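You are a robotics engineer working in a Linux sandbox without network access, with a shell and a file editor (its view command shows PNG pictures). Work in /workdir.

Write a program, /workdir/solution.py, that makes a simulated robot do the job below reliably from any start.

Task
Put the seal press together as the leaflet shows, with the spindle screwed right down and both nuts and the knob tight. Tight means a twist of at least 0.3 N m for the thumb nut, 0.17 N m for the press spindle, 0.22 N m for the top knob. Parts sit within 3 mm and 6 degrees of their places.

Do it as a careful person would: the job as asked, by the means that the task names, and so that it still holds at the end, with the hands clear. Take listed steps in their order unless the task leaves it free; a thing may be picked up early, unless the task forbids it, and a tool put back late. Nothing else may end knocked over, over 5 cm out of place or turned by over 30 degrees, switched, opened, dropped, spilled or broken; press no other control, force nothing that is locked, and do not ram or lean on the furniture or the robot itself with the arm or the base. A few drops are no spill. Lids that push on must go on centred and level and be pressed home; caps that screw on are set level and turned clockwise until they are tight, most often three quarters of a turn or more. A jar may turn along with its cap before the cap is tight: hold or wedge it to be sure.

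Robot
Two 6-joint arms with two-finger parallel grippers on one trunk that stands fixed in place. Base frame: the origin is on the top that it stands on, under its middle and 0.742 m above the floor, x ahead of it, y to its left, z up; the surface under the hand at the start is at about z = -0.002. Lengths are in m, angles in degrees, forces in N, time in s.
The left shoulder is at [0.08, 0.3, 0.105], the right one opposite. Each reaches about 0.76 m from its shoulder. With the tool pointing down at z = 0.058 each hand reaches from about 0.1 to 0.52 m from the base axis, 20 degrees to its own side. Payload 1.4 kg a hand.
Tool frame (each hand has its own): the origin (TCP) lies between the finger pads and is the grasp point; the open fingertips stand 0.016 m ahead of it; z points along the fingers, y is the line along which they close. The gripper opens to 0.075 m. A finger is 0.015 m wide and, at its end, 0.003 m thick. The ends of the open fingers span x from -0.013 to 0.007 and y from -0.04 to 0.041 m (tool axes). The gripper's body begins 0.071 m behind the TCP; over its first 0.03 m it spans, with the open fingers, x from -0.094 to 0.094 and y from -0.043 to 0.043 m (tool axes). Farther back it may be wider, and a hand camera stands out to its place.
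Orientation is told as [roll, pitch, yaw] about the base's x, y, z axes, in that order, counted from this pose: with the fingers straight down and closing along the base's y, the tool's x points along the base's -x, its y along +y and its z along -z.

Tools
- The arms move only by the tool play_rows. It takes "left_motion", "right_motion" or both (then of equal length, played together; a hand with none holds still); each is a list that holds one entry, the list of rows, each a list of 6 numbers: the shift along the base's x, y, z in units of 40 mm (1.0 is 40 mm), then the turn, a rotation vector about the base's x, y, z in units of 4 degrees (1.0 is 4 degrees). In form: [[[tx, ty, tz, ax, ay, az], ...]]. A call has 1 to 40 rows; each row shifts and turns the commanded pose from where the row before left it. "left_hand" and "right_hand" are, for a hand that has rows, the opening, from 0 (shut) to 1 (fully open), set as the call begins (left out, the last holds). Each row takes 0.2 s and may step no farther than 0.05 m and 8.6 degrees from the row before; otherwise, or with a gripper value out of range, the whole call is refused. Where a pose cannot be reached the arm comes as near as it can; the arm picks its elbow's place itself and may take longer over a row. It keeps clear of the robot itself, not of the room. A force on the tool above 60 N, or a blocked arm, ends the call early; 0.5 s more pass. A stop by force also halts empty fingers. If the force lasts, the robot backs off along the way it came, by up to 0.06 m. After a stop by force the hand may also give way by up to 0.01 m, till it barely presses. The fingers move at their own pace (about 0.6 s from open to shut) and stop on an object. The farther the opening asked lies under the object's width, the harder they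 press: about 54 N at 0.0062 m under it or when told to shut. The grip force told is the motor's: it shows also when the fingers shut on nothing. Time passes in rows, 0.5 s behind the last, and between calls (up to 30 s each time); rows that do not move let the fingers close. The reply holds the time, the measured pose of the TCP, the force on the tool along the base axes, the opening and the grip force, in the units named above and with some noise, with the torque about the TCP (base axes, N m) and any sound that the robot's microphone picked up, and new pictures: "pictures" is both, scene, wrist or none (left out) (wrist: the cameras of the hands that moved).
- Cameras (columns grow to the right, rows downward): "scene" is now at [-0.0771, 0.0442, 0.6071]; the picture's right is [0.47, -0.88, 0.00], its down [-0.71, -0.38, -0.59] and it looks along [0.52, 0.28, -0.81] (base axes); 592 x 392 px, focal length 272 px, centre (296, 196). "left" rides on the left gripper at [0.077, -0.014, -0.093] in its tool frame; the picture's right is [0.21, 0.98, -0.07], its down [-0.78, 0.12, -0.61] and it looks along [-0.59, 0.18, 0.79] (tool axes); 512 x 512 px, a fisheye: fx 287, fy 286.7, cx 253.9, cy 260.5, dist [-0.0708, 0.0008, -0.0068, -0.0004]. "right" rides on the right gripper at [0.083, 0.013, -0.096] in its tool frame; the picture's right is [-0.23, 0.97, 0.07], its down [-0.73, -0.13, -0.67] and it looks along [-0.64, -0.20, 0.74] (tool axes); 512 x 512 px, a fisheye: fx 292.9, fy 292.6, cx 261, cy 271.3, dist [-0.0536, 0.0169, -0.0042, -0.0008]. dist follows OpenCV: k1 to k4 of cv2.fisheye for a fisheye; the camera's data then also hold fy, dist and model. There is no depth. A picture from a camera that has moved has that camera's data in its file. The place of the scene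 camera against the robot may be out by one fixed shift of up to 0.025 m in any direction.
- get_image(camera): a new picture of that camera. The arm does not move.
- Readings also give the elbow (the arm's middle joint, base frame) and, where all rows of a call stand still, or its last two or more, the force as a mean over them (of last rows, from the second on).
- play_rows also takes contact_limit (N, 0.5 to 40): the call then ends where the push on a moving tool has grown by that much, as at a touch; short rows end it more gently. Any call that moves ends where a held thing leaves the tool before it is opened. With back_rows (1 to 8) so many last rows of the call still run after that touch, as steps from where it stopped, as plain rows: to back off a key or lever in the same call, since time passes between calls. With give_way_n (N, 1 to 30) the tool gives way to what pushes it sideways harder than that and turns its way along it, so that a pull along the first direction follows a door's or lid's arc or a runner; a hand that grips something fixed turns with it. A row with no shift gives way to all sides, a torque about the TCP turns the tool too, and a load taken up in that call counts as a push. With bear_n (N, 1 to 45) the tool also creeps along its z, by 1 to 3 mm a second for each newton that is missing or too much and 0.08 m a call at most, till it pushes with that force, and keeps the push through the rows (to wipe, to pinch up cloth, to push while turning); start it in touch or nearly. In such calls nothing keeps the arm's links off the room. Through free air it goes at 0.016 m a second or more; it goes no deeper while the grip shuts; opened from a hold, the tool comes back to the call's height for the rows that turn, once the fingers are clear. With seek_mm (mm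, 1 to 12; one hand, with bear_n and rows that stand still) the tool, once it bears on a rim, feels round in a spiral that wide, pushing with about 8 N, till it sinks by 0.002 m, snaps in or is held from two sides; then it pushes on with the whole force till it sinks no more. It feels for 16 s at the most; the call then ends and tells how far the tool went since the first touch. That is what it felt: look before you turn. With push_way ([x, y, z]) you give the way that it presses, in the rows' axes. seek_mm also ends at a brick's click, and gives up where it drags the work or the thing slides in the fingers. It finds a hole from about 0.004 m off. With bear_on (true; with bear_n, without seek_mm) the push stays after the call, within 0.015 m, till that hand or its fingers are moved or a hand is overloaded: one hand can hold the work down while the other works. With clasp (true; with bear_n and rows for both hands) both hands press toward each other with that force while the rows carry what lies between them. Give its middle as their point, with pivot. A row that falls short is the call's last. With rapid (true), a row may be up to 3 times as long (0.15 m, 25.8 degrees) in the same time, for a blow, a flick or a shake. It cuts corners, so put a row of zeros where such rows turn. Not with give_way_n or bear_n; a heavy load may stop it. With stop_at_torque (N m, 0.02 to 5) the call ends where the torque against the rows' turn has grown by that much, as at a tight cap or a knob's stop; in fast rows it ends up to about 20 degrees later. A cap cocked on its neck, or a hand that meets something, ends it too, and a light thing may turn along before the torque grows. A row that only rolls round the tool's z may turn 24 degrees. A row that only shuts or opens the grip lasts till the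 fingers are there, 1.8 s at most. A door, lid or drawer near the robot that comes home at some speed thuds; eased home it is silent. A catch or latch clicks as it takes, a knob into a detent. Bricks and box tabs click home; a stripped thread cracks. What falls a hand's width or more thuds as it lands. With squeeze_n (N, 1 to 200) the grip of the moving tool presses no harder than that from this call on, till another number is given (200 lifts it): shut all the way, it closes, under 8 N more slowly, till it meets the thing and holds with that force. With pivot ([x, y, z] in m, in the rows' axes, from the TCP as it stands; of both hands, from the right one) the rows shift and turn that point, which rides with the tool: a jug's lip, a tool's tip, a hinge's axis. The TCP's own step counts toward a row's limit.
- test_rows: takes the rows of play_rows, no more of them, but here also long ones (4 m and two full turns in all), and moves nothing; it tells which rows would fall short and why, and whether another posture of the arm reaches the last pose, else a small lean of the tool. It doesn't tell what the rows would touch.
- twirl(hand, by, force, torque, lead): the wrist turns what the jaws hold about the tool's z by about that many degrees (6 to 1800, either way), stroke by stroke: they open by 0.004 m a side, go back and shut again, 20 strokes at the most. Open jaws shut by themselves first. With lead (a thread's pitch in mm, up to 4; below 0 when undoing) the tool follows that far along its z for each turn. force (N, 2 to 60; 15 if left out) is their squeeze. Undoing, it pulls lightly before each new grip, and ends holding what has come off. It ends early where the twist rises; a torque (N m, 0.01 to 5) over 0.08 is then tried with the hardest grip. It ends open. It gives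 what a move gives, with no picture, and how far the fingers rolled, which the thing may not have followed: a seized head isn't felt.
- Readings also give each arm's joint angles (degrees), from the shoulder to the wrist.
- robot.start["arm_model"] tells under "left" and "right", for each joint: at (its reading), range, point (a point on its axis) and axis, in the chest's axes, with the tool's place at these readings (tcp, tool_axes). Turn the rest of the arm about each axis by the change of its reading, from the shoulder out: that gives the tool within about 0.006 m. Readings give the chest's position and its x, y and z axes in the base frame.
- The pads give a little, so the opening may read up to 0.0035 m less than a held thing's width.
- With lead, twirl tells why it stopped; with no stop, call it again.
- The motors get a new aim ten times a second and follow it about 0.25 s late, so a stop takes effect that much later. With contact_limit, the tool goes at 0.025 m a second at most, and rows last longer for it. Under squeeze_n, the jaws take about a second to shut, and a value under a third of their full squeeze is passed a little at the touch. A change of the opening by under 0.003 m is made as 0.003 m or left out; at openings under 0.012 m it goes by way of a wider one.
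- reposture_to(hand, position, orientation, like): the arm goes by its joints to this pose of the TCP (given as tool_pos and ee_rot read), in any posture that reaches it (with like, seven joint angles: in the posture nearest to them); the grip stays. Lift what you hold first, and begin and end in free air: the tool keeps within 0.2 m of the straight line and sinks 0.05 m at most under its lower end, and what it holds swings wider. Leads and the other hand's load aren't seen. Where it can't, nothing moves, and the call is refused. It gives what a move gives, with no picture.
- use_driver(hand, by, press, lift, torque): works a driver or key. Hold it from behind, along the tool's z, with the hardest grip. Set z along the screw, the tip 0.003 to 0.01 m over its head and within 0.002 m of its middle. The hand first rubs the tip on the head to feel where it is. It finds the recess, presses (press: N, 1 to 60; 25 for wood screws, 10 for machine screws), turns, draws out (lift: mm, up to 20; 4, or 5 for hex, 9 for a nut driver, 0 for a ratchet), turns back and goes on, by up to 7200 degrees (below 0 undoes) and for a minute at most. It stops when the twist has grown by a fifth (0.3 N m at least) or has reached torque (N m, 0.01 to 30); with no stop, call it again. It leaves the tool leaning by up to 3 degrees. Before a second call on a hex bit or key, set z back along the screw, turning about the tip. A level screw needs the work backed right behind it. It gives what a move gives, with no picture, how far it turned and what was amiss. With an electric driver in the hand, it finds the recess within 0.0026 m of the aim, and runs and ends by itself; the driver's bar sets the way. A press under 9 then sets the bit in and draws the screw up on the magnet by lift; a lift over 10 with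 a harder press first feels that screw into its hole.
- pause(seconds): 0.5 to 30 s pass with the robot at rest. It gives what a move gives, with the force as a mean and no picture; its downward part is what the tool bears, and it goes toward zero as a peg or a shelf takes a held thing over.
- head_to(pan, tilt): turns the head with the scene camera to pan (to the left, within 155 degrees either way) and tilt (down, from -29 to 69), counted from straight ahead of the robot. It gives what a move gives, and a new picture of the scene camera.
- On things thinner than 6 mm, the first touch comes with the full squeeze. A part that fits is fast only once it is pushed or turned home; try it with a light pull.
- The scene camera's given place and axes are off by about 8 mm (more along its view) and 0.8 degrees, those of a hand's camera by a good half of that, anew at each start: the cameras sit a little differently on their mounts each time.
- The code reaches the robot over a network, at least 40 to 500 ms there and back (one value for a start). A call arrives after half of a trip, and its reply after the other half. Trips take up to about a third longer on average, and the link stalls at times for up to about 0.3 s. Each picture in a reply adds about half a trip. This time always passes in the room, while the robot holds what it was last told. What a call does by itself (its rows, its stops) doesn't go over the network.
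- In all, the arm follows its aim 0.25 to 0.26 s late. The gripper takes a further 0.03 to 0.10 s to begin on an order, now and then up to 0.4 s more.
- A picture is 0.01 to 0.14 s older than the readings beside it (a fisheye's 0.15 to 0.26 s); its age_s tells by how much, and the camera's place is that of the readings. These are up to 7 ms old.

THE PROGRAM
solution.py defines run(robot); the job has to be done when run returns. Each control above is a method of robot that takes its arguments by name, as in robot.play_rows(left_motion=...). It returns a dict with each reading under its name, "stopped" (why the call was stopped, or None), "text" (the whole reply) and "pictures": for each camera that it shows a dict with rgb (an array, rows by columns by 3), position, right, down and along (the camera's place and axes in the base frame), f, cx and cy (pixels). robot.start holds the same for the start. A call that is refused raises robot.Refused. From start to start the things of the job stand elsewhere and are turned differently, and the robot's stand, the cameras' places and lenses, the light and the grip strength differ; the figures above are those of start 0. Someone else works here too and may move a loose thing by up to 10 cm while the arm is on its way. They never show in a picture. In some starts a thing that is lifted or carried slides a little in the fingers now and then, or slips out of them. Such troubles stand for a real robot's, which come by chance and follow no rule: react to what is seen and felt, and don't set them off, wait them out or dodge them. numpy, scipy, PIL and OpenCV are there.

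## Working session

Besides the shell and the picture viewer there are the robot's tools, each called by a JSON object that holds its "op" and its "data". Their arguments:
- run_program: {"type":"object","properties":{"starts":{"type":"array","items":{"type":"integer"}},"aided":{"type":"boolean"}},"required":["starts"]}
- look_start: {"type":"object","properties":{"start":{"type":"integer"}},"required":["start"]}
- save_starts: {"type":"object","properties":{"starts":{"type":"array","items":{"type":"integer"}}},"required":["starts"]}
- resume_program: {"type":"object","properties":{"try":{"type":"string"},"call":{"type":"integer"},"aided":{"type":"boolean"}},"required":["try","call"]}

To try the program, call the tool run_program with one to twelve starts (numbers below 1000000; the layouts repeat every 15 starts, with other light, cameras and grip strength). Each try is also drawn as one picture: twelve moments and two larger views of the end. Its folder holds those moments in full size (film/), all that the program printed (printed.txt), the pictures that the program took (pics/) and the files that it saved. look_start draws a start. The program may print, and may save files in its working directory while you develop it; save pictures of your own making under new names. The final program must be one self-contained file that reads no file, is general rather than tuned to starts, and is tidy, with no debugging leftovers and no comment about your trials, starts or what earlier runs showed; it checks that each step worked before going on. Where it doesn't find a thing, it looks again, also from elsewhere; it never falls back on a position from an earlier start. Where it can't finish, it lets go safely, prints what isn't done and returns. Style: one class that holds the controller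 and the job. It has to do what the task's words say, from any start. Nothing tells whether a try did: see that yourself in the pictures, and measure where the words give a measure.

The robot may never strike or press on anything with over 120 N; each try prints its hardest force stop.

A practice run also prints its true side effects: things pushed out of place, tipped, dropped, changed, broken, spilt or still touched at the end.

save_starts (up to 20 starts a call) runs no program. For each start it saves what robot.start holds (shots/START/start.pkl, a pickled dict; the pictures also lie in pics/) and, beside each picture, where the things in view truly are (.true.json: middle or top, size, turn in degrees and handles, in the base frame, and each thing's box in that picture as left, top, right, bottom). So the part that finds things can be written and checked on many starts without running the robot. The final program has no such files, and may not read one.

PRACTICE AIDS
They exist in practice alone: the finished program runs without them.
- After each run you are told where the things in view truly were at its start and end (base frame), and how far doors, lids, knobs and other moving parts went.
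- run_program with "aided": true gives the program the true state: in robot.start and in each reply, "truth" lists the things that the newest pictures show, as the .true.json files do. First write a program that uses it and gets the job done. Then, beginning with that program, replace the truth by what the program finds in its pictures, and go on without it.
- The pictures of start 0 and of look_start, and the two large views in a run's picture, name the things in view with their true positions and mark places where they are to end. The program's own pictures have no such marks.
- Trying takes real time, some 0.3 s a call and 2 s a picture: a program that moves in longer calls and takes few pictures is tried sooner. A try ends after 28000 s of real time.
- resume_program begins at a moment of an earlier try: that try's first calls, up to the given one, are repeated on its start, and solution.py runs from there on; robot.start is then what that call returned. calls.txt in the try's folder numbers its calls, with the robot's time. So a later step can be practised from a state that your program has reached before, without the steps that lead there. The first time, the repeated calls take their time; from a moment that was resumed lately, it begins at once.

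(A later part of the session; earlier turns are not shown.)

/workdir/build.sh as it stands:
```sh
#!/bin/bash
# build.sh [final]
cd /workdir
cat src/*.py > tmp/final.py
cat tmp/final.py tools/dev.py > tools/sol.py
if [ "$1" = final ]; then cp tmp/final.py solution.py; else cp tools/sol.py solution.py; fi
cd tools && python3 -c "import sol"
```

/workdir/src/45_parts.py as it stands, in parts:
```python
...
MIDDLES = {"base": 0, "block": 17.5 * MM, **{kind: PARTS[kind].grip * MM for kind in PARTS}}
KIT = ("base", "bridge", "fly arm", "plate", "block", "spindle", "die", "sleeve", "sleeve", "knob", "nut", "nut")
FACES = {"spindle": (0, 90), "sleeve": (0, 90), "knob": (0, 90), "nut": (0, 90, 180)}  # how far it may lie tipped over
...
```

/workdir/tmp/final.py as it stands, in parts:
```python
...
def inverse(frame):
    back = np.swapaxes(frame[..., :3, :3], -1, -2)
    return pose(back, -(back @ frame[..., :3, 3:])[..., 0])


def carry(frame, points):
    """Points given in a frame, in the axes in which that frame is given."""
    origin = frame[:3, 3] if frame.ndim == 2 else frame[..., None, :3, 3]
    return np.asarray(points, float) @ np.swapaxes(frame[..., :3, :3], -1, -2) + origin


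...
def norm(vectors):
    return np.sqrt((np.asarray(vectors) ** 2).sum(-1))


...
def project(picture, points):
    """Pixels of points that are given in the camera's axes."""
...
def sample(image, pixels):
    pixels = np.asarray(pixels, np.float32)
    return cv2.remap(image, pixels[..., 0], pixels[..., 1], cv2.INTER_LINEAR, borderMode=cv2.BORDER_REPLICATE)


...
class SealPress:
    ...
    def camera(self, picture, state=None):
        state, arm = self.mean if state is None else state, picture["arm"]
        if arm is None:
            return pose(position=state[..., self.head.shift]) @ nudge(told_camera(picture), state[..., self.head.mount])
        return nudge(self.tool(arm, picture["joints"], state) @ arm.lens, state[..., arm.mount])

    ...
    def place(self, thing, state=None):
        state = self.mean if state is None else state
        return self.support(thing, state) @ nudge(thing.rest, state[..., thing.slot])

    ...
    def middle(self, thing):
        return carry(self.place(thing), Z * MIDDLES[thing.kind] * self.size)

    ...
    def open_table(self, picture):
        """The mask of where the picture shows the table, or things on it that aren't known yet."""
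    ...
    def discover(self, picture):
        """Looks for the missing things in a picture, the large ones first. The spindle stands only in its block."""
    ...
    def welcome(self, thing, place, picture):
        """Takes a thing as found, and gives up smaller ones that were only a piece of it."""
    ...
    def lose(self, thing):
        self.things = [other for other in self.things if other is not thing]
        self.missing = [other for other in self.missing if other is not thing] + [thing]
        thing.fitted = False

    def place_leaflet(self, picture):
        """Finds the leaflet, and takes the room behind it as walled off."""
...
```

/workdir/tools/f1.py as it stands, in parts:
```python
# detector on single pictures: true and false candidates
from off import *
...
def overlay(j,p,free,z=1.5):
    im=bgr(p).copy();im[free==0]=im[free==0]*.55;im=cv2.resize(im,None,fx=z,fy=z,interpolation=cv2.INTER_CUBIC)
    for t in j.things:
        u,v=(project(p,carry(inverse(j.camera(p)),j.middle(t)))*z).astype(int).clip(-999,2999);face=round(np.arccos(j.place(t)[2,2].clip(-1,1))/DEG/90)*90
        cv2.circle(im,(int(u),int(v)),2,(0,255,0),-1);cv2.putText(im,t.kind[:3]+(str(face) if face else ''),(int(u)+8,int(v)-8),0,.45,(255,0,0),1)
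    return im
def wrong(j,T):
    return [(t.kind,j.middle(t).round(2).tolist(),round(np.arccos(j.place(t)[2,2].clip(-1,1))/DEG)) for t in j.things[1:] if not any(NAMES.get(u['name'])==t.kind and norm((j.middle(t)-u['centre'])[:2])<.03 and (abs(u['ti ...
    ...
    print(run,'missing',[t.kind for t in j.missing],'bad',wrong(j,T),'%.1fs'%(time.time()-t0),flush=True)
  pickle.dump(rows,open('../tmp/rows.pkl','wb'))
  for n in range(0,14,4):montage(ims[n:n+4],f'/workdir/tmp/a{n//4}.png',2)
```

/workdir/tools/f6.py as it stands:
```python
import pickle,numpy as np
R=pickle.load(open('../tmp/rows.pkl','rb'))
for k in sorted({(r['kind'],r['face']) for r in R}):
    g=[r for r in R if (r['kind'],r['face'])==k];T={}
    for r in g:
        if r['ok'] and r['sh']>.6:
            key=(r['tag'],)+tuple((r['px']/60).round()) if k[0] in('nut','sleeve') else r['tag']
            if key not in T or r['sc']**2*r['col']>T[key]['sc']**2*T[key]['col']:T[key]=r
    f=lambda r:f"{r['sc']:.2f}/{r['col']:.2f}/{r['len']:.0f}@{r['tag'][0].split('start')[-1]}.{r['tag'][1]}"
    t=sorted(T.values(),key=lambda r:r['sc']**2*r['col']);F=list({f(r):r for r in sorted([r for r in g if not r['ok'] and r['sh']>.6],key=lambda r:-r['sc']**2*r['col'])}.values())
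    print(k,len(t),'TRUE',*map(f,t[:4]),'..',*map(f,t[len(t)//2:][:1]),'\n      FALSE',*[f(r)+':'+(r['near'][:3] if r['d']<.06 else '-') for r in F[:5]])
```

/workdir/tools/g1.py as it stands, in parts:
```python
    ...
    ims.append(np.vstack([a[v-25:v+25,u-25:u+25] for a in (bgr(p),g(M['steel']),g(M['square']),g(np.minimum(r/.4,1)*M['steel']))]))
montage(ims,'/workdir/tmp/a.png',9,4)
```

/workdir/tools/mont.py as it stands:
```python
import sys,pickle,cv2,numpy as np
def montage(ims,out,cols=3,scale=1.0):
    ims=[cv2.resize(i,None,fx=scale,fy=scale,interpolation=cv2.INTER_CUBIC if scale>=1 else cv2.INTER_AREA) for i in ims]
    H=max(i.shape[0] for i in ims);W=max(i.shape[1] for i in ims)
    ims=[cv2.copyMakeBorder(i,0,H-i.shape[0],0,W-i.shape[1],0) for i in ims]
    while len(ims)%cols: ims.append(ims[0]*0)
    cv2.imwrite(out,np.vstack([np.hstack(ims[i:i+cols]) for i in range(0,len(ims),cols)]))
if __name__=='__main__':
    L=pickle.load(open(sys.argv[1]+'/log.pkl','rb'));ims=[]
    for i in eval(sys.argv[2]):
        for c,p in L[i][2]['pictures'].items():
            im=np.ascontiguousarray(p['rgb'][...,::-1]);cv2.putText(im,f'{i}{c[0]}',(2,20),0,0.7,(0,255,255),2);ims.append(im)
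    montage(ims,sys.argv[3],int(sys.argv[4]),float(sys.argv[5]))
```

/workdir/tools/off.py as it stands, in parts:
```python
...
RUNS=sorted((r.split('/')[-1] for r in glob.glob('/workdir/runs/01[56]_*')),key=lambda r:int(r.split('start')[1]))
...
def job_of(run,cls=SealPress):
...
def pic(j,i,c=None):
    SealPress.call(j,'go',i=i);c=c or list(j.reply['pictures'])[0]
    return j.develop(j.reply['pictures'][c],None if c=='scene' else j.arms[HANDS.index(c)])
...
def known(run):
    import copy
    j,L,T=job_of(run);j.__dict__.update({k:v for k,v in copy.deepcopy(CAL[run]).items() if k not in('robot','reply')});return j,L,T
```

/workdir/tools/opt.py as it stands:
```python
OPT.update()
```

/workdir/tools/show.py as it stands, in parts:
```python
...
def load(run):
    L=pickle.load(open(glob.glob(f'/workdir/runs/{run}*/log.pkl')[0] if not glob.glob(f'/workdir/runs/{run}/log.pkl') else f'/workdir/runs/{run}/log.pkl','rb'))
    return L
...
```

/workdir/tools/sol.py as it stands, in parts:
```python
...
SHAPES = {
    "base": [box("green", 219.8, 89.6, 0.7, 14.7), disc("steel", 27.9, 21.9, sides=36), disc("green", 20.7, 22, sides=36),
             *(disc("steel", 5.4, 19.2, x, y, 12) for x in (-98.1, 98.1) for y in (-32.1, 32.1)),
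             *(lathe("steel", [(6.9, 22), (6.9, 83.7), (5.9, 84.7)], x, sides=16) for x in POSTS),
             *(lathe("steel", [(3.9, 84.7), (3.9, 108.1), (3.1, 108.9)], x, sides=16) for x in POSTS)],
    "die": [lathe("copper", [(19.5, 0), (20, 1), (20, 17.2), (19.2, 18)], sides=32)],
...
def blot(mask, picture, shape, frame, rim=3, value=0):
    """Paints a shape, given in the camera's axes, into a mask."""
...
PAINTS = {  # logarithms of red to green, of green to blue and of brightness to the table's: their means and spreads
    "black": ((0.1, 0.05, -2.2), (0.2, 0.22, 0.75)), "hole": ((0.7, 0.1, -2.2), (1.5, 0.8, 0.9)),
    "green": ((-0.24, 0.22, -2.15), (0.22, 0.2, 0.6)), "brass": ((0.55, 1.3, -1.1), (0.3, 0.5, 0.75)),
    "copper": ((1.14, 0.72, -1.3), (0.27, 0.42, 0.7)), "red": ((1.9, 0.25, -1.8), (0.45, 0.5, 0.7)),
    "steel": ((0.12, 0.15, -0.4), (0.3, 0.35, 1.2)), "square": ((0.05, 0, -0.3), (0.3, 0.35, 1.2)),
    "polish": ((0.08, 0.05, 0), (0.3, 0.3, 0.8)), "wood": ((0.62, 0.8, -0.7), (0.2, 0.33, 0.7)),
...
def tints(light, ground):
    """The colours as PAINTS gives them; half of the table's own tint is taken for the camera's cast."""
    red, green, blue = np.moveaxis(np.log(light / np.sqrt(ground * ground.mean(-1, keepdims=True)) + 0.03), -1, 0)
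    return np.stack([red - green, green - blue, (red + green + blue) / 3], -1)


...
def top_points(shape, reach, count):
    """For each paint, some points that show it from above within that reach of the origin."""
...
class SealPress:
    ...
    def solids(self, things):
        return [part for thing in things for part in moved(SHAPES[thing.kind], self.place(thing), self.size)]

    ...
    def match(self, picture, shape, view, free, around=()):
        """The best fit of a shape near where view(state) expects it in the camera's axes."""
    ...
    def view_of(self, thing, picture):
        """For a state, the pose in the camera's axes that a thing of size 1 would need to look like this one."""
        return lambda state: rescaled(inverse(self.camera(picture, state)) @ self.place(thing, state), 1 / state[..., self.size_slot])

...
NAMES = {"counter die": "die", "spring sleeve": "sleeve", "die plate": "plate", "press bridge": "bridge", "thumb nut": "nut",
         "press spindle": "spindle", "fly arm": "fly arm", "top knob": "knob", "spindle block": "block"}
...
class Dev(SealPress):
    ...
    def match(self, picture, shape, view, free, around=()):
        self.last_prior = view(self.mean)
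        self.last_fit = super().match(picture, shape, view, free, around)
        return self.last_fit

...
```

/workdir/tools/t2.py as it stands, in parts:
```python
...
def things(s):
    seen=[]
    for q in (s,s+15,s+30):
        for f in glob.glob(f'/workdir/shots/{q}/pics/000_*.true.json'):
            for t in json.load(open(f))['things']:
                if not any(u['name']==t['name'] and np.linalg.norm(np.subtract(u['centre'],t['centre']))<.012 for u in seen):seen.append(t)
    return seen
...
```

```bash
cd /workdir; sed -i 's/"block", "spindle", "die", "sleeve", "sleeve", "knob", "nut", "nut")/"block", "die", "sleeve", "sleeve", "knob", "nut", "nut", "spindle")/' src/45_parts.py; ./build.sh; cd tools; cat > f7.py <<'E'
# detector on wrist pictures
from f1 import *
import copy
rows=[];ims=[]
for run in RUNS:
    k,L,T=known(run);j=job_of(run,D)[0];j.rows=rows;B=k.place(k.base);j.T=T+[dict(name='base',centre=B[:3,3],tilt=0)]
    n=j.missing[0].slot.start;j.mean[:n]=k.mean[:n];j.doubt[:n,:n]=k.doubt[:n,:n]*2
    p=pic(j,6);j.welcome(j.base,B,p);j.place_leaflet(p);w=min(j.arms,key=lambda a:norm(a.foot-B[:3,3])).hand
    keep=j.mean.copy(),j.doubt.copy()
    for i in range(len(L)):
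        if w not in L[i][2]['pictures']:continue
        for t in j.things[1:]:j.lose(t)
        j.mean,j.doubt=keep[0].copy(),keep[1].copy()
        j.tag=(run,i);t0=time.time();p=pic(j,i,w);free=j.open_table(p);j.discover(p)
        vis=[t for t in T if t['name'] in NAMES and sample(cv2.erode(free,np.ones((15,15))),project(p,carry(inverse(j.camera(p)),[t['centre']]))[None])[0,0]]
        miss=[NAMES[t['name']] for t in vis if not any(o.kind==NAMES[t['name']] and norm(j.middle(o)-t['centre'])<.03 for o in j.things)];bad=wrong(j,T)
        print(run,i,len(vis),'missed',miss,'bad',bad,'%.1fs'%(time.time()-t0),flush=True) if miss or bad else print(len(vis),end=' ')
        if miss or bad:im=overlay(j,p,free,1);cv2.putText(im,f'{run} {i}',(2,20),0,.6,(0,255,255));ims.append(im)
pickle.dump(rows,open('../tmp/rows.pkl','wb'))
montage(ims[:12],'/workdir/tmp/a.png',4)
E
timeout 570 python3 f7.py; python3 f6.py
```

```text
2 015_start0 2 4 missed ['plate'] bad [] 4.8s
015_start0 9 8 missed [] bad [('knob', [0.42, 0.29, 0.01], 90)] 6.4s
0 5 015_start1 4 4 missed ['plate'] bad [('spindle', [0.7, -0.3, 0.02], 90)] 5.8s
015_start1 11 5 missed [] bad [('spindle', [0.7, -0.29, 0.02], 90)] 6.2s
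0 3 4 015_start2 11 9 missed ['plate', 'spindle'] bad [('spindle', [0.24, 0.14, 0.01], 90)] 5.9s
015_start2 17 2 missed [] bad [('spindle', [0.56, -0.82, 0.01], 90)] 5.0s
4 015_start3 4 6 missed ['spindle'] bad [('spindle', [0.43, -0.12, 0.01], 90)] 7.1s
015_start3 11 10 missed ['fly arm'] bad [('knob', [0.09, 0.02, 0.01], 90), ('nut', [0.19, -0.4, 0.0], 180), ('nut', [0.32, 0.17, 0.0], 180)] 6.1s
3 015_start5 0 6 missed ['nut'] bad [('nut', [0.41, -0.16, 0.01], 90)] 8.3s
015_start5 4 4 missed [] bad [('nut', [0.35, -0.29, 0.01], 90)] 7.1s
015_start5 11 5 missed ['nut', 'spindle', 'block'] bad [('spindle', [0.5, -0.26, 0.01], 90)] 6.3s
0 015_start6 0 3 missed ['knob'] bad [('nut', [0.4, 0.31, -0.0], 180)] 5.3s
015_start6 2 5 missed ['plate', 'knob'] bad [] 5.2s
015_start6 9 9 missed ['sleeve', 'sleeve', 'fly arm', 'nut'] bad [('nut', [0.33, 0.21, 0.0], 0)] 5.8s
015_start6 15 3 missed ['plate'] bad [] 4.9s
015_start7 0 3 missed ['sleeve', 'spindle'] bad [('nut', [0.32, -0.36, 0.01], 0), ('nut', [0.45, -0.12, 0.01], 90)] 10.3s
015_start7 4 5 missed ['sleeve'] bad [] 7.6s
015_start7 11 8 missed ['sleeve', 'sleeve'] bad [] 8.1s
0 6 015_start8 4 5 missed ['nut', 'nut'] bad [] 5.0s
015_start8 11 7 missed ['nut'] bad [] 5.5s
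1 015_start9 0 5 missed ['plate', 'nut', 'spindle'] bad [] 8.8s
015_start9 2 4 missed [] bad [('nut', [0.24, 0.29, 0.0], 0)] 7.0s
015_start9 9 7 missed ['plate', 'nut', 'spindle'] bad [('nut', [0.24, 0.29, 0.0], 0), ('spindle', [0.66, 0.24, 0.01], 90)] 7.4s
015_start9 15 2 missed [] bad [('nut', [0.13, 0.42, 0.0], 0)] 5.1s
015_start10 0 0 missed [] bad [('nut', [0.22, 0.66, 0.01], 90)] 9.6s
3 015_start10 9 8 missed ['bridge'] bad [] 6.2s
2 015_start11 0 3 missed ['spindle'] bad [] 7.9s
015_start11 4 4 missed [] bad [('sleeve', [0.69, -0.25, 0.01], 90)] 4.7s
015_start11 11 7 missed ['spindle'] bad [('knob', [0.61, -0.14, 0.01], 90)] 6.0s
0 5 015_start12 4 4 missed [] bad [('knob', [0.5, -0.39, 0.01], 90)] 5.7s
015_start12 11 7 missed [] bad [('sleeve', [0.18, 0.1, 0.01], 90), ('nut', [0.76, -0.23, 0.01], 0)] 5.8s
1 016_start13 0 5 missed ['spindle'] bad [] 8.6s
4 8 1 016_start14 0 4 missed ['plate', 'bridge', 'nut'] bad [('plate', [0.4, 0.47, 0.01], 1)] 6.7s
016_start14 2 3 missed ['plate'] bad [] 4.3s
016_start14 9 8 missed [] bad [('nut', [0.07, 0.13, 0.01], 90)] 5.9s
016_start14 15 1 missed [] bad [('spindle', [0.66, 0.74, 0.01], 90)] 4.1s
('block', 0) 30 TRUE 0.48/0.58/165@5.11 0.51/0.62/97@8.11 0.85/0.40/216@11.0 0.83/0.46/229@7.0 .. 0.98/0.63/159@8.0 
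      FALSE 0.55/0.61/60@2.11:- 0.46/0.78/91@1.11:nut 0.56/0.51/98@6.2:- 0.41/0.85/210@3.4:blo 0.41/0.76/98@1.4:nut
('bridge', 0) 23 TRUE 0.54/0.35/587@14.0 0.69/0.81/290@10.9 0.79/0.62/154@0.2 0.87/0.52/137@5.11 .. 0.89/0.71/199@3.11 
      FALSE 0.81/0.40/111@2.11:- 0.67/0.55/172@13.11:bri 0.73/0.42/67@13.11:- 0.73/0.39/161@6.15:- 0.72/0.40/185@6.15:-
('die', 0) 24 TRUE 0.27/0.38/54@13.11 0.93/0.43/117@5.0 0.92/0.53/118@2.0 0.98/0.48/99@12.0 .. 0.99/0.72/80@6.9 
      FALSE 0.81/0.35/38@8.4:spi 0.65/0.41/30@2.11:- 0.45/0.75/26@2.11:- 0.70/0.29/38@10.9:sle 0.63/0.33/21@2.11:-
('fly arm', 0) 22 TRUE 0.73/0.60/317@13.0 0.75/0.74/604@1.0 0.96/0.46/241@3.4 0.96/0.50/269@5.0 .. 0.95/0.63/165@12.4 
      FALSE 0.56/0.52/110@3.11:- 0.52/0.57/114@3.11:- 0.53/0.54/118@3.11:- 0.53/0.55/118@3.11:- 0.53/0.45/114@2.11:-
('knob', 0) 19 TRUE 0.97/0.32/49@0.9 0.82/0.62/66@1.4 0.83/0.78/120@9.0 0.95/0.69/66@0.2 .. 0.93/0.79/78@10.9 
      FALSE 0.93/0.66/57@7.11:kno 0.82/0.73/61@9.2:kno 0.45/0.88/48@6.15:- 0.51/0.66/80@14.0:pla 0.47/0.77/84@0.2:pla
('knob', 90) 0 TRUE .. 
      FALSE 0.95/0.80/70@12.11:kno 0.94/0.78/64@2.11:kno 0.93/0.76/71@14.9:kno 0.96/0.72/73@14.2:kno 0.92/0.77/61@9.2:kno
('nut', 0) 42 TRUE 0.85/0.41/99@12.0 0.77/0.59/66@6.9 0.81/0.66/108@13.0 0.82/0.66/76@11.0 .. 0.95/0.69/67@6.9 
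      FALSE 0.90/0.78/46@6.9:- 0.89/0.77/37@1.4:nut 0.92/0.67/95@9.9:- 0.87/0.71/91@9.2:- 0.96/0.56/67@9.15:-
('nut', 90) 0 TRUE .. 
      FALSE 0.87/0.88/75@13.4:nut 0.96/0.72/71@5.4:nut 0.89/0.75/51@6.9:- 0.90/0.72/71@5.4:nut 0.82/0.84/76@2.17:nut
('nut', 180) 0 TRUE .. 
      FALSE 0.78/0.71/111@12.4:nut 0.76/0.75/116@3.4:nut 0.80/0.67/69@7.11:nut 0.76/0.71/78@6.9:nut 0.79/0.65/41@11.11:nut
('plate', 0) 16 TRUE 0.40/0.40/277@9.9 0.35/0.55/170@1.4 0.43/0.38/353@0.2 0.47/0.42/150@2.11 .. 0.90/0.73/363@9.2 
      FALSE 0.67/0.35/525@14.0:bri 0.53/0.54/115@1.11:pla 0.47/0.69/244@6.15:- 0.46/0.58/228@8.11:pla 0.57/0.36/188@14.9:-
('sleeve', 0) 29 TRUE 0.31/0.71/133@9.0 0.35/0.75/142@3.0 0.38/0.79/118@3.17 0.48/0.85/103@12.11 .. 0.95/0.68/114@9.0 
      FALSE 0.44/0.77/99@13.11:sle 0.43/0.77/99@13.11:sle 0.47/0.65/60@13.17:- 0.88/0.18/34@14.9:- 0.45/0.65/59@13.17:-
('sleeve', 90) 0 TRUE .. 
      FALSE 0.92/0.72/80@9.9:sle 0.92/0.71/81@9.9:sle 0.95/0.65/85@3.17:sle 0.93/0.67/84@3.17:sle 0.88/0.74/85@1.11:sle
('spindle', 0) 6 TRUE 0.57/0.83/215@5.0 0.59/0.84/134@5.4 0.57/0.93/141@10.9 0.56/0.97/147@0.9 .. 0.56/0.97/147@0.9 
      FALSE 0.31/0.69/150@3.4:blo 0.27/0.72/111@1.11:blo 0.27/0.64/146@3.11:blo 0.26/0.66/114@1.4:blo 0.27/0.60/115@12.4:blo
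('spindle', 90) 16 TRUE 0.38/0.71/122@1.0 0.39/0.71/128@7.0 0.40/0.69/101@11.0 0.42/0.82/220@13.0 .. 0.59/0.88/151@3.17 
      FALSE 0.69/0.86/54@3.4:pla 0.57/0.82/50@1.4:pla 0.56/0.84/90@2.11:- 0.54/0.90/65@2.11:- 0.58/0.75/52@1.11:pla
```

View /workdir/tmp/a.png

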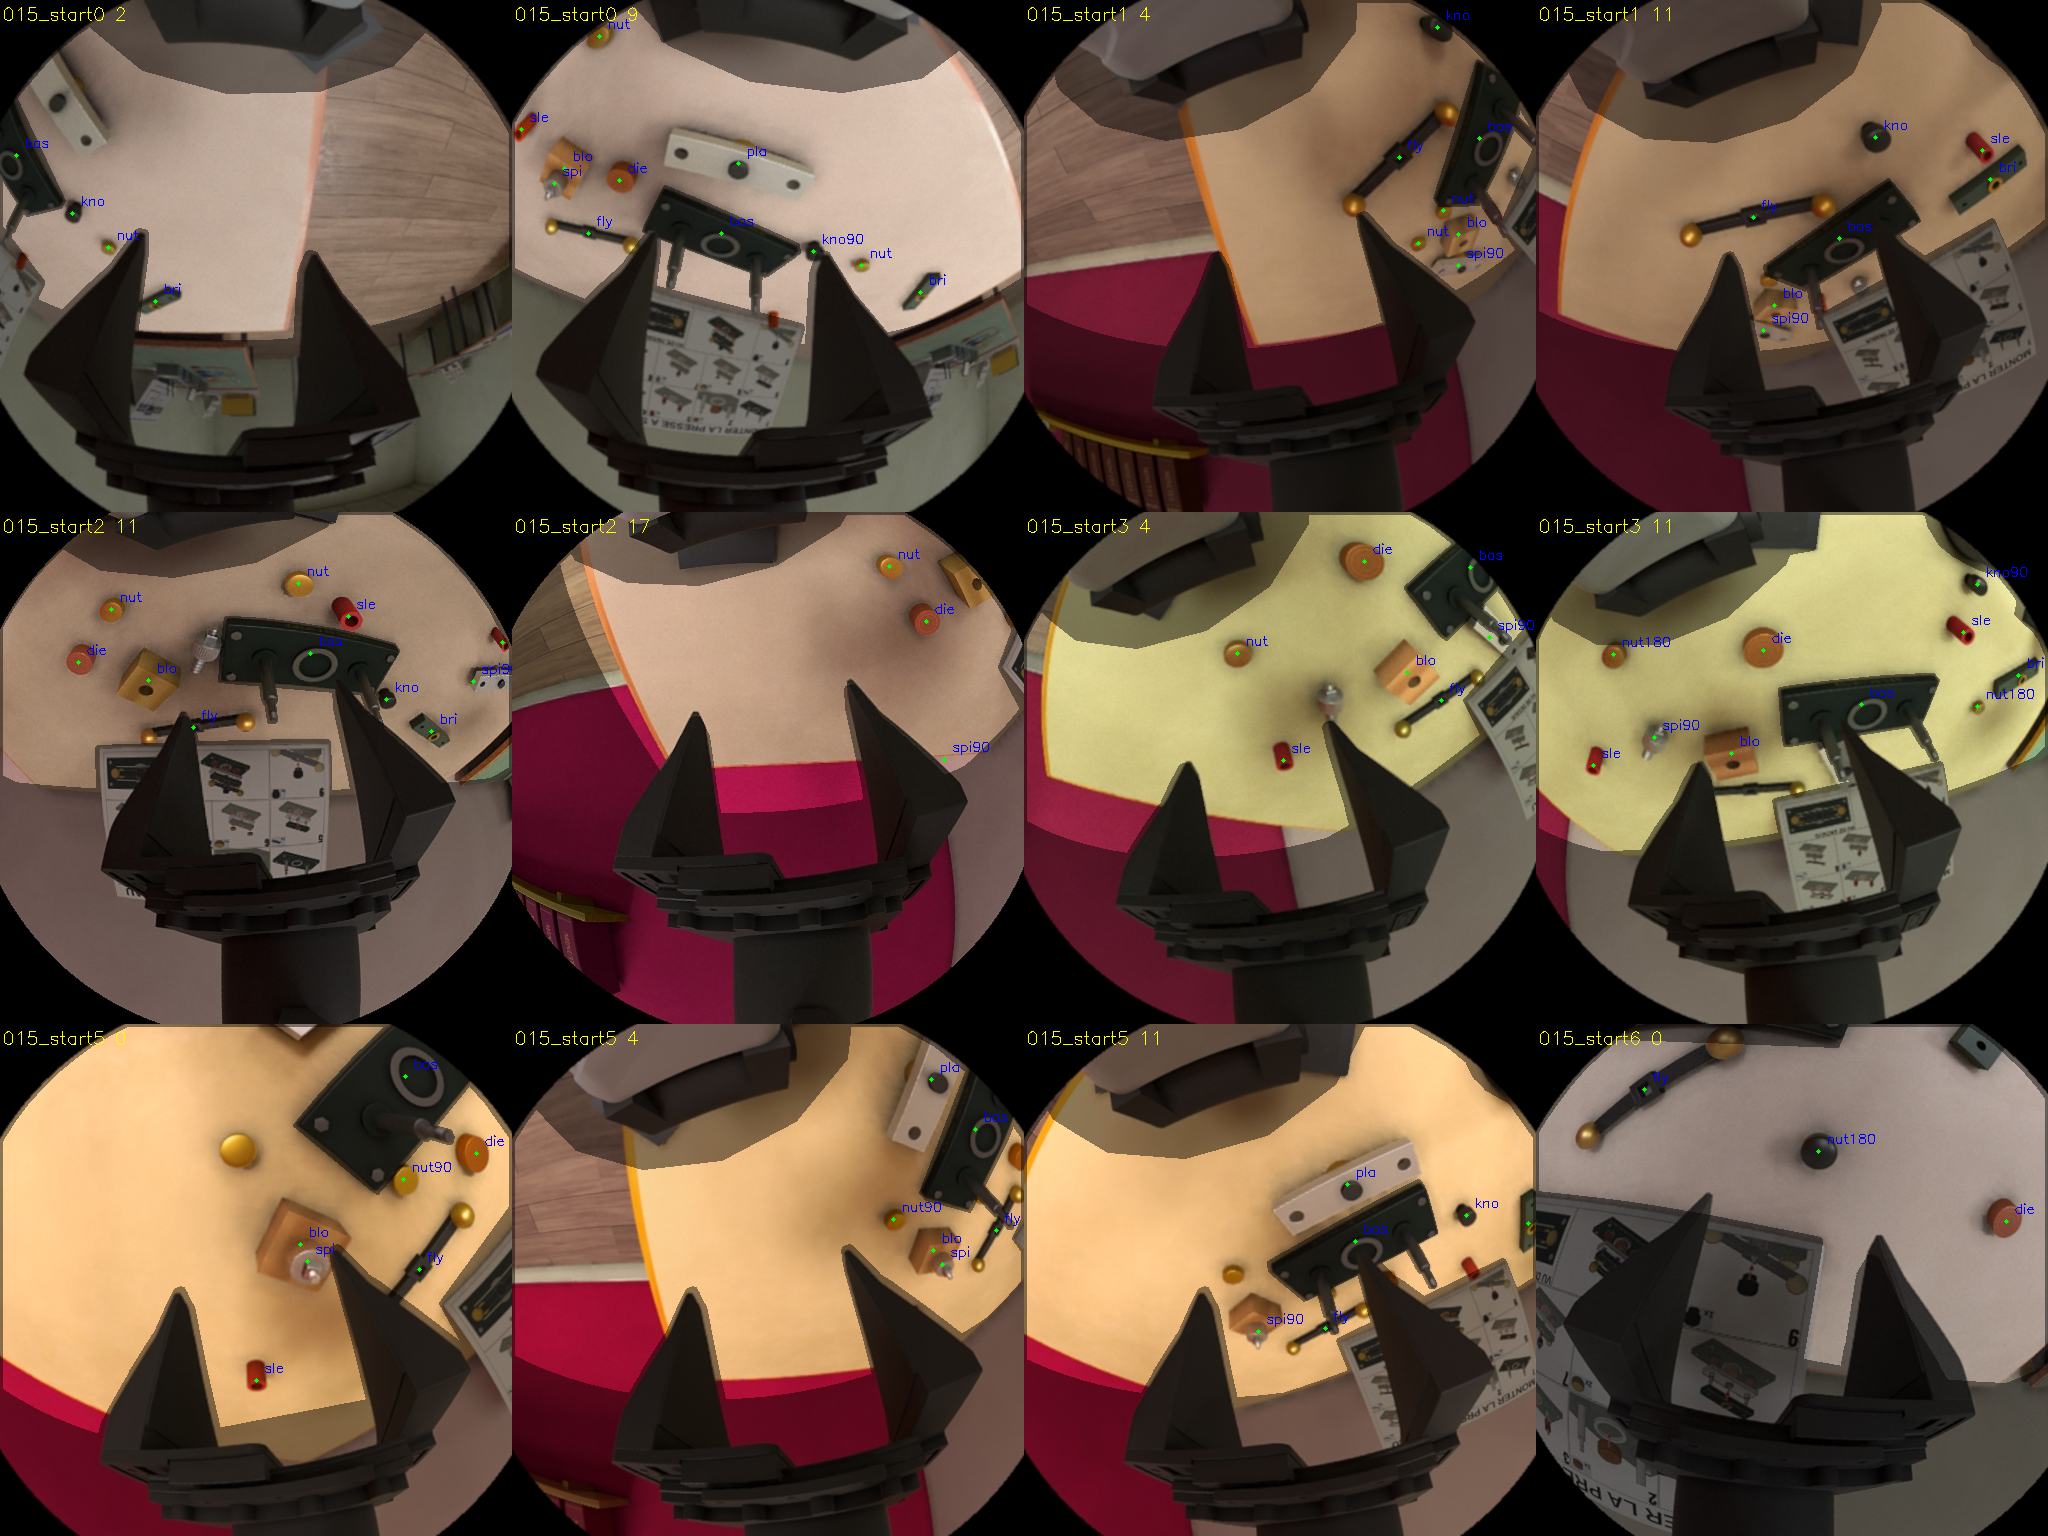

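```bash
cd /workdir/tools; cat > c4.py <<'E'
from off import *
S=[]
for run in RUNS:
    j,L,T=known(run);j.leaflet=j.walls=[]
    for i,(n,k,r) in enumerate(L):
        for c in r['pictures']:
            if c=='scene' and i not in(6,5,7):continue
            p=pic(j,i,c);C=j.camera(p);F=inverse(C)
            for t in j.things:
                if c!='scene' and norm((j.middle(t)-C[:3,3])[:2])>1.4*C[2,3]:continue
                sh=j.solids([t]);ar=j.solids(o for o in j.things if o is not t)
                m0=blot(np.zeros_like(p['free']),p,sh,F,0,1);m=m0&p['free']
                if m.sum()<30 or m.sum()<.9*m0.sum():continue
                f=j.match(p,SHAPES[t.kind],j.view_of(t,p),p['free'])
                if not f or f.score<.55 or f.shown<.8:continue
                ring=(blot(np.zeros_like(m),p,sh,F,24,1)&p['free'])>blot(np.zeros_like(m),p,sh+ar,F,3,1)
                g=np.median(p['light'][ring],0)
                for paint,P in top_points(SHAPES[t.kind],1,48).items():S.append((run,i,c,t.kind,paint,sample(p['light'],project(p,carry(f.frame,P))[None])[0],g))
pickle.dump(S,open('../tmp/paints2.pkl','wb'))
E
python3 c4.py; cat > c5.py <<'E'
from sol import *
S=pickle.load(open('../tmp/paints2.pkl','rb'));G={}
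for run,i,c,kind,paint,col,g in S:
    t=tints(col,g);m,s=np.array(PAINTS[paint]);G.setdefault((paint,kind),[]).append((np.exp(-norm((t-m)/s)**2/6).mean(),run.split('start')[1]+c[0]+str(i),np.median(t,0),t))
for k,v in sorted(G.items()):
    v.sort(key=lambda x:x[0]);q=np.percentile(np.vstack([x[3] for x in v]),[3,50,97],axis=0)
    print(*k,len(v),'mid',((q[0]+q[2])/4+q[1]/2).round(2),'sd',((q[2]-q[0])/3.8).round(2),f'med {v[len(v)//2][0]:.2f}',*[f'| {a:.2f} {b} {c.round(1)}' for a,b,c,d in v[:3]])
E
python3 c5.py
```

```text
black fly arm 50 mid [ 0.15  0.12 -1.93] sd [0.14 0.17 0.63] med 0.79 | 0.43 10r0 [ 0.1 -0.1 -0.6] | 0.59 1s6 [ 0.4  0.1 -2.7] | 0.59 7s6 [ 0.4  0.1 -2.6]
black knob 61 mid [ 0.11  0.07 -1.88] sd [0.11 0.15 0.6 ] med 0.78 | 0.54 9s6 [ 0.   0.  -0.7] | 0.70 14s6 [ 0.1  0.1 -1.3] | 0.70 9s7 [ 0.1  0.1 -1.4]
black plate 40 mid [ 0.15 -0.04 -1.67] sd [0.16 0.16 0.57] med 0.78 | 0.25 7l9 [ 0.4 -0.4 -1.5] | 0.45 8l9 [ 0.5 -0.1 -2.5] | 0.48 7s7 [ 0.1 -0.3 -1.5]
brass bridge 43 mid [ 0.51  1.22 -0.81] sd [0.24 0.34 0.51] med 0.85 | 0.19 14l0 [-0.1  0.9  0.6] | 0.50 13l0 [0.6 1.6 0.3] | 0.50 7l9 [ 1.1  1.8 -1.5]
brass fly arm 50 mid [ 0.53  1.13 -0.84] sd [0.23 0.45 0.64] med 0.71 | 0.54 12s6 [ 0.3  0.5 -0.8] | 0.56 7r4 [ 0.6  1.8 -1.2] | 0.57 10r0 [ 0.6  1.1 -0.4]
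brass nut 114 mid [ 0.63  1.35 -0.9 ] sd [0.27 0.53 0.56] med 0.72 | 0.24 14l0 [ 0.4  3.1 -0.9] | 0.30 9l0 [0.  0.9 0.4] | 0.35 14s6 [ 0.3  2.2 -0.1]
copper die 48 mid [ 1.11  0.71 -1.07] sd [0.31 0.35 0.49] med 0.77 | 0.45 5r0 [ 1.1  1.6 -1.8] | 0.47 9s6 [1.1 0.7 0.1] | 0.48 13l9 [ 1.7  0.3 -1.4]
green base 55 mid [-0.2   0.19 -1.96] sd [0.17 0.16 0.57] med 0.78 | 0.55 14s5 [-0.2  0.6 -2.1] | 0.58 14l9 [-0.2  0.5 -2.2] | 0.61 14s7 [-0.2  0.5 -2.2]
green bridge 43 mid [-0.21  0.3  -1.71] sd [0.19 0.15 0.49] med 0.81 | 0.31 14l0 [-0.2  0.1 -0.6] | 0.53 13l0 [-0.3  0.2 -1.3] | 0.60 13s7 [-0.5  0.3 -1.6]
hole bridge 43 mid [ 0.18  0.52 -2.39] sd [0.28 0.37 0.61] med 0.78 | 0.72 14l0 [ 0.   0.1 -2.3] | 0.74 13l0 [ 0.2  0.3 -2.4] | 0.74 5l9 [ 0.   0.2 -3.1]
hole plate 40 mid [ 0.16  0.03 -1.02] sd [0.15 0.15 0.64] med 0.70 | 0.46 13s5 [-0.  -0.  -0.3] | 0.48 13s6 [-0.  -0.1 -0.4] | 0.56 10s6 [ 0.  -0.1 -0.5]
hole sleeve 101 mid [ 1.64  0.02 -2.32] sd [0.4  0.27 0.5 ] med 0.85 | 0.77 0l9 [ 2.2  0.7 -2.2] | 0.78 13s6 [ 2.5  0.2 -2. ] | 0.79 3l9 [ 2.  -0.3 -2.7]
polish plate 40 mid [ 0.17 -0.    0.04] sd [0.18 0.16 0.36] med 0.94 | 0.45 7l9 [ 0.3 -0.4  0.5] | 0.62 8l9 [ 0.5 -0.  -0.6] | 0.66 11l0 [ 0.3 -0.2  0.1]
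red sleeve 101 mid [ 1.6   0.09 -1.13] sd [0.46 0.36 0.39] med 0.61 | 0.36 14r11 [ 1.7 -0.4 -0.4] | 0.42 10s6 [ 0.8  0.2 -1. ] | 0.43 7r11 [ 2.5 -0.7 -1.2]
square spindle 17 mid [ 0.08  0.03 -0.34] sd [0.1  0.13 0.36] med 0.94 | 0.85 5r0 [ 0.1 -0.1  0.1] | 0.91 6s7 [-0.1 -0.  -0.4] | 0.91 5s5 [ 0.2  0.1 -0.4]
steel base 55 mid [ 0.05 -0.01 -0.57] sd [0.12 0.15 0.47] med 0.88 | 0.67 7s7 [ 0.3 -0.3 -0.7] | 0.73 7s6 [ 0.2 -0.3 -0.7] | 0.77 7s5 [ 0.1 -0.3 -0.6]
steel spindle 17 mid [ 0.14  0.08 -0.54] sd [0.14 0.15 0.39] med 0.92 | 0.84 5s6 [ 0.3  0.  -0.8] | 0.84 5s5 [ 0.2  0.  -0.8] | 0.84 5r0 [ 0.2 -0.1 -0.1]
wood block 45 mid [ 0.5   0.78 -0.63] sd [0.2  0.43 0.52] med 0.69 | 0.40 12r0 [ 0.6  1.5 -0.9] | 0.45 12s6 [ 0.6  1.5 -0.9] | 0.46 12s5 [ 0.6  1.5 -0.9]
```

```bash
cd /workdir/tools; cat > f8.py <<'E'
import pickle,numpy as np,sys
R=pickle.load(open('../tmp/rows.pkl','rb'))
for a in sys.argv[1:]:
  s,i,k=a.split(',');print('--',a)
  for r in R:
    if r['kind']==k and r['tag'][0].endswith('start'+s) and r['tag'][1]==int(i):print(r['face'],'m',round(r['m'],2),'sc',round(r['sc'],2),'col',round(r['col'],2),'sh',round(r['sh'],2),round(r['len']),r['px'].round(),round(r['d'],3),r['near'])
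E
python3 f8.py 6,0,knob 8,4,nut 7,0,sleeve 0,2,plate 9,9,plate 5,11,block
```

```text
-- 6,0,knob
0 m 0.0 sc 0.23 col 0.94 sh 1.0 70 [400. 313.] 0.21 die
0 m 0.0 sc 0.24 col 0.92 sh 1.0 60 [415. 334.] 0.271 die
0 m 0.0 sc 0.22 col 0.93 sh 1.0 66 [406. 321.] 0.231 die
0 m 0.0 sc 0.24 col 0.92 sh 0.88 65 [391. 298.] 0.184 die
90 m 0.0 sc 0.24 col 0.81 sh 0.82 60 [392. 299.] 0.187 die
90 m 0.0 sc 0.2 col 0.93 sh 0.84 61 [395. 304.] 0.188 die
90 m 0.0 sc 0.19 col 0.94 sh 1.0 66 [405. 321.] 0.223 die
90 m 0.0 sc 0.18 col 0.93 sh 1.0 66 [400. 314.] 0.215 die
90 m 0.0 sc 0.19 col 0.94 sh 1.0 57 [414. 334.] 0.272 die
90 m 0.0 sc 0.17 col 0.93 sh 1.0 57 [413. 335.] 0.267 die
90 m 0.0 sc 0.2 col 0.94 sh 1.0 55 [417. 339.] 0.292 die
90 m 0.0 sc 0.18 col 0.91 sh 1.0 56 [416. 341.] 0.286 die
-- 8,4,nut
0 m 0.0 sc 0.52 col 0.93 sh 1.0 43 [500. 152.] 0.044 spindle
0 m 0.0 sc 0.51 col 0.9 sh 0.83 35 [483. 173.] 0.048 spindle
0 m 0.0 sc 0.46 col 0.89 sh 0.7 32 [496. 151.] 0.042 spindle
0 m 0.0 sc 0.68 col 0.67 sh 0.63 25 [493. 178.] 0.064 spindle
90 m 0.0 sc 0.6 col 0.94 sh 1.0 47 [500. 152.] 0.047 spindle
90 m 0.0 sc 0.55 col 0.93 sh 1.0 57 [500. 151.] 0.045 spindle
90 m 0.0 sc 0.59 col 0.83 sh 0.98 44 [483. 175.] 0.056 spindle
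90 m 0.0 sc 0.55 col 0.9 sh 1.0 52 [483. 173.] 0.05 spindle
90 m 0.0 sc 0.35 col 0.75 sh 0.98 41 [491. 177.] 0.051 spindle
90 m 0.0 sc 0.51 col 0.67 sh 0.99 46 [486. 178.] 0.057 spindle
90 m 0.0 sc 0.36 col 0.96 sh 0.98 51 [497. 154.] 0.044 spindle
90 m 0.0 sc 0.4 col 0.95 sh 0.98 43 [495. 152.] 0.047 spindle
180 m 0.0 sc 0.47 col 0.73 sh 1.0 54 [501. 152.] 0.045 spindle
180 m 0.0 sc 0.46 col 0.62 sh 1.0 49 [490. 179.] 0.066 spindle
180 m 0.0 sc 0.46 col 0.64 sh 0.75 38 [500. 159.] 0.038 spindle
180 m 0.0 sc 0.44 col 0.69 sh 0.87 45 [484. 174.] 0.049 spindle
0 m 0.0 sc 0.52 col 0.93 sh 1.0 43 [500. 152.] 0.044 spindle
0 m 0.0 sc 0.51 col 0.9 sh 0.83 35 [483. 173.] 0.048 spindle
0 m 0.0 sc 0.46 col 0.89 sh 0.7 32 [496. 151.] 0.042 spindle
0 m 0.0 sc 0.68 col 0.67 sh 0.63 25 [493. 178.] 0.064 spindle
90 m 0.0 sc 0.6 col 0.94 sh 1.0 47 [500. 152.] 0.047 spindle
90 m 0.0 sc 0.55 col 0.93 sh 1.0 57 [500. 151.] 0.045 spindle
90 m 0.0 sc 0.59 col 0.83 sh 0.98 44 [483. 175.] 0.056 spindle
90 m 0.0 sc 0.55 col 0.9 sh 1.0 52 [483. 173.] 0.05 spindle
90 m 0.0 sc 0.35 col 0.75 sh 0.98 41 [491. 177.] 0.051 spindle
90 m 0.0 sc 0.51 col 0.67 sh 0.99 46 [486. 178.] 0.057 spindle
90 m 0.0 sc 0.36 col 0.96 sh 0.98 51 [497. 154.] 0.044 spindle
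90 m 0.0 sc 0.4 col 0.95 sh 0.98 43 [495. 152.] 0.047 spindle
180 m 0.0 sc 0.47 col 0.73 sh 1.0 54 [501. 152.] 0.045 spindle
180 m 0.0 sc 0.46 col 0.62 sh 1.0 49 [490. 179.] 0.066 spindle
180 m 0.0 sc 0.46 col 0.64 sh 0.75 38 [500. 159.] 0.038 spindle
180 m 0.0 sc 0.44 col 0.69 sh 0.87 45 [484. 174.] 0.049 spindle
-- 7,0,sleeve
0 m 0.0 sc 0.31 col 0.12 sh 1.0 74 [ 30. 311.] 0.434 die
0 m 0.0 sc 0.11 col 0.78 sh 1.0 74 [ 20. 306.] 0.451 die
0 m 0.0 sc 0.16 col 0.85 sh 1.0 67 [ 14. 312.] 0.5 die
0 m 0.0 sc 0.25 col 0.13 sh 1.0 83 [ 73. 332.] 0.384 die
90 m 0.0 sc 0.28 col 0.87 sh 1.0 65 [ 15. 307.] 0.494 die
90 m 0.0 sc 0.31 col 0.28 sh 1.0 58 [ 26. 311.] 0.471 die
90 m 0.0 sc 0.38 col 0.82 sh 1.0 53 [ 16. 307.] 0.498 die
90 m 0.0 sc 0.17 col 0.87 sh 1.0 71 [ 15. 311.] 0.511 die
90 m 0.0 sc 0.31 col 0.86 sh 1.0 44 [ 17. 313.] 0.527 die
90 m -0.0 sc 0.02 col 0.86 sh 1.0 63 [ 17. 319.] 0.542 die
90 m 0.0 sc 0.3 col 0.84 sh 0.88 59 [ 13. 299.] 0.47 die
90 m 0.0 sc 0.14 col 0.54 sh 1.0 59 [ 19. 302.] 0.463 die
0 m 0.0 sc 0.31 col 0.12 sh 1.0 74 [ 30. 311.] 0.434 die
0 m 0.0 sc 0.11 col 0.78 sh 1.0 74 [ 20. 306.] 0.451 die
0 m 0.0 sc 0.16 col 0.85 sh 1.0 67 [ 14. 312.] 0.5 die
0 m 0.0 sc 0.25 col 0.13 sh 1.0 83 [ 73. 332.] 0.384 die
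90 m 0.0 sc 0.28 col 0.87 sh 1.0 65 [ 15. 307.] 0.494 die
90 m 0.0 sc 0.31 col 0.28 sh 1.0 58 [ 26. 311.] 0.471 die
90 m 0.0 sc 0.38 col 0.82 sh 1.0 53 [ 16. 307.] 0.498 die
90 m 0.0 sc 0.17 col 0.87 sh 1.0 71 [ 15. 311.] 0.511 die
90 m 0.0 sc 0.31 col 0.86 sh 1.0 44 [ 17. 313.] 0.527 die
90 m -0.0 sc 0.02 col 0.86 sh 1.0 63 [ 17. 319.] 0.542 die
90 m 0.0 sc 0.3 col 0.84 sh 0.88 59 [ 13. 299.] 0.47 die
90 m 0.0 sc 0.14 col 0.54 sh 1.0 59 [ 19. 302.] 0.463 die
-- 0,2,plate
0 m 0.0 sc 0.65 col 0.11 sh 0.6 101 [223. 332.] 0.248 bridge
0 m 0.0 sc 0.49 col 0.32 sh 0.72 123 [246. 333.] 0.285 bridge
0 m 0.0 sc 0.33 col 0.21 sh 1.0 170 [186. 326.] 0.153 bridge
0 m 0.0 sc 0.43 col 0.38 sh 0.78 353 [ 74. 109.] 0.001 plate
-- 9,9,plate
0 m 0.0 sc 0.4 col 0.4 sh 1.0 277 [492. 223.] 0.005 plate
0 m 0.0 sc 0.24 col 0.49 sh 0.92 344 [478. 195.] 0.07 nut
0 m 0.0 sc 0.29 col 0.5 sh 1.0 343 [468. 215.] 0.058 plate
0 m 0.0 sc 0.32 col 0.22 sh 1.0 169 [468. 304.] 0.341 plate
-- 5,11,block
0 m 0.0 sc 0.42 col 0.77 sh 0.97 160 [226. 290.] 0.01 block
0 m 0.0 sc 0.38 col 0.75 sh 1.0 160 [233. 289.] 0.01 block
0 m 0.0 sc 0.3 col 0.69 sh 1.0 166 [224. 279.] 0.041 block
0 m 0.0 sc 0.48 col 0.58 sh 1.0 165 [232. 295.] 0.01 block
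```

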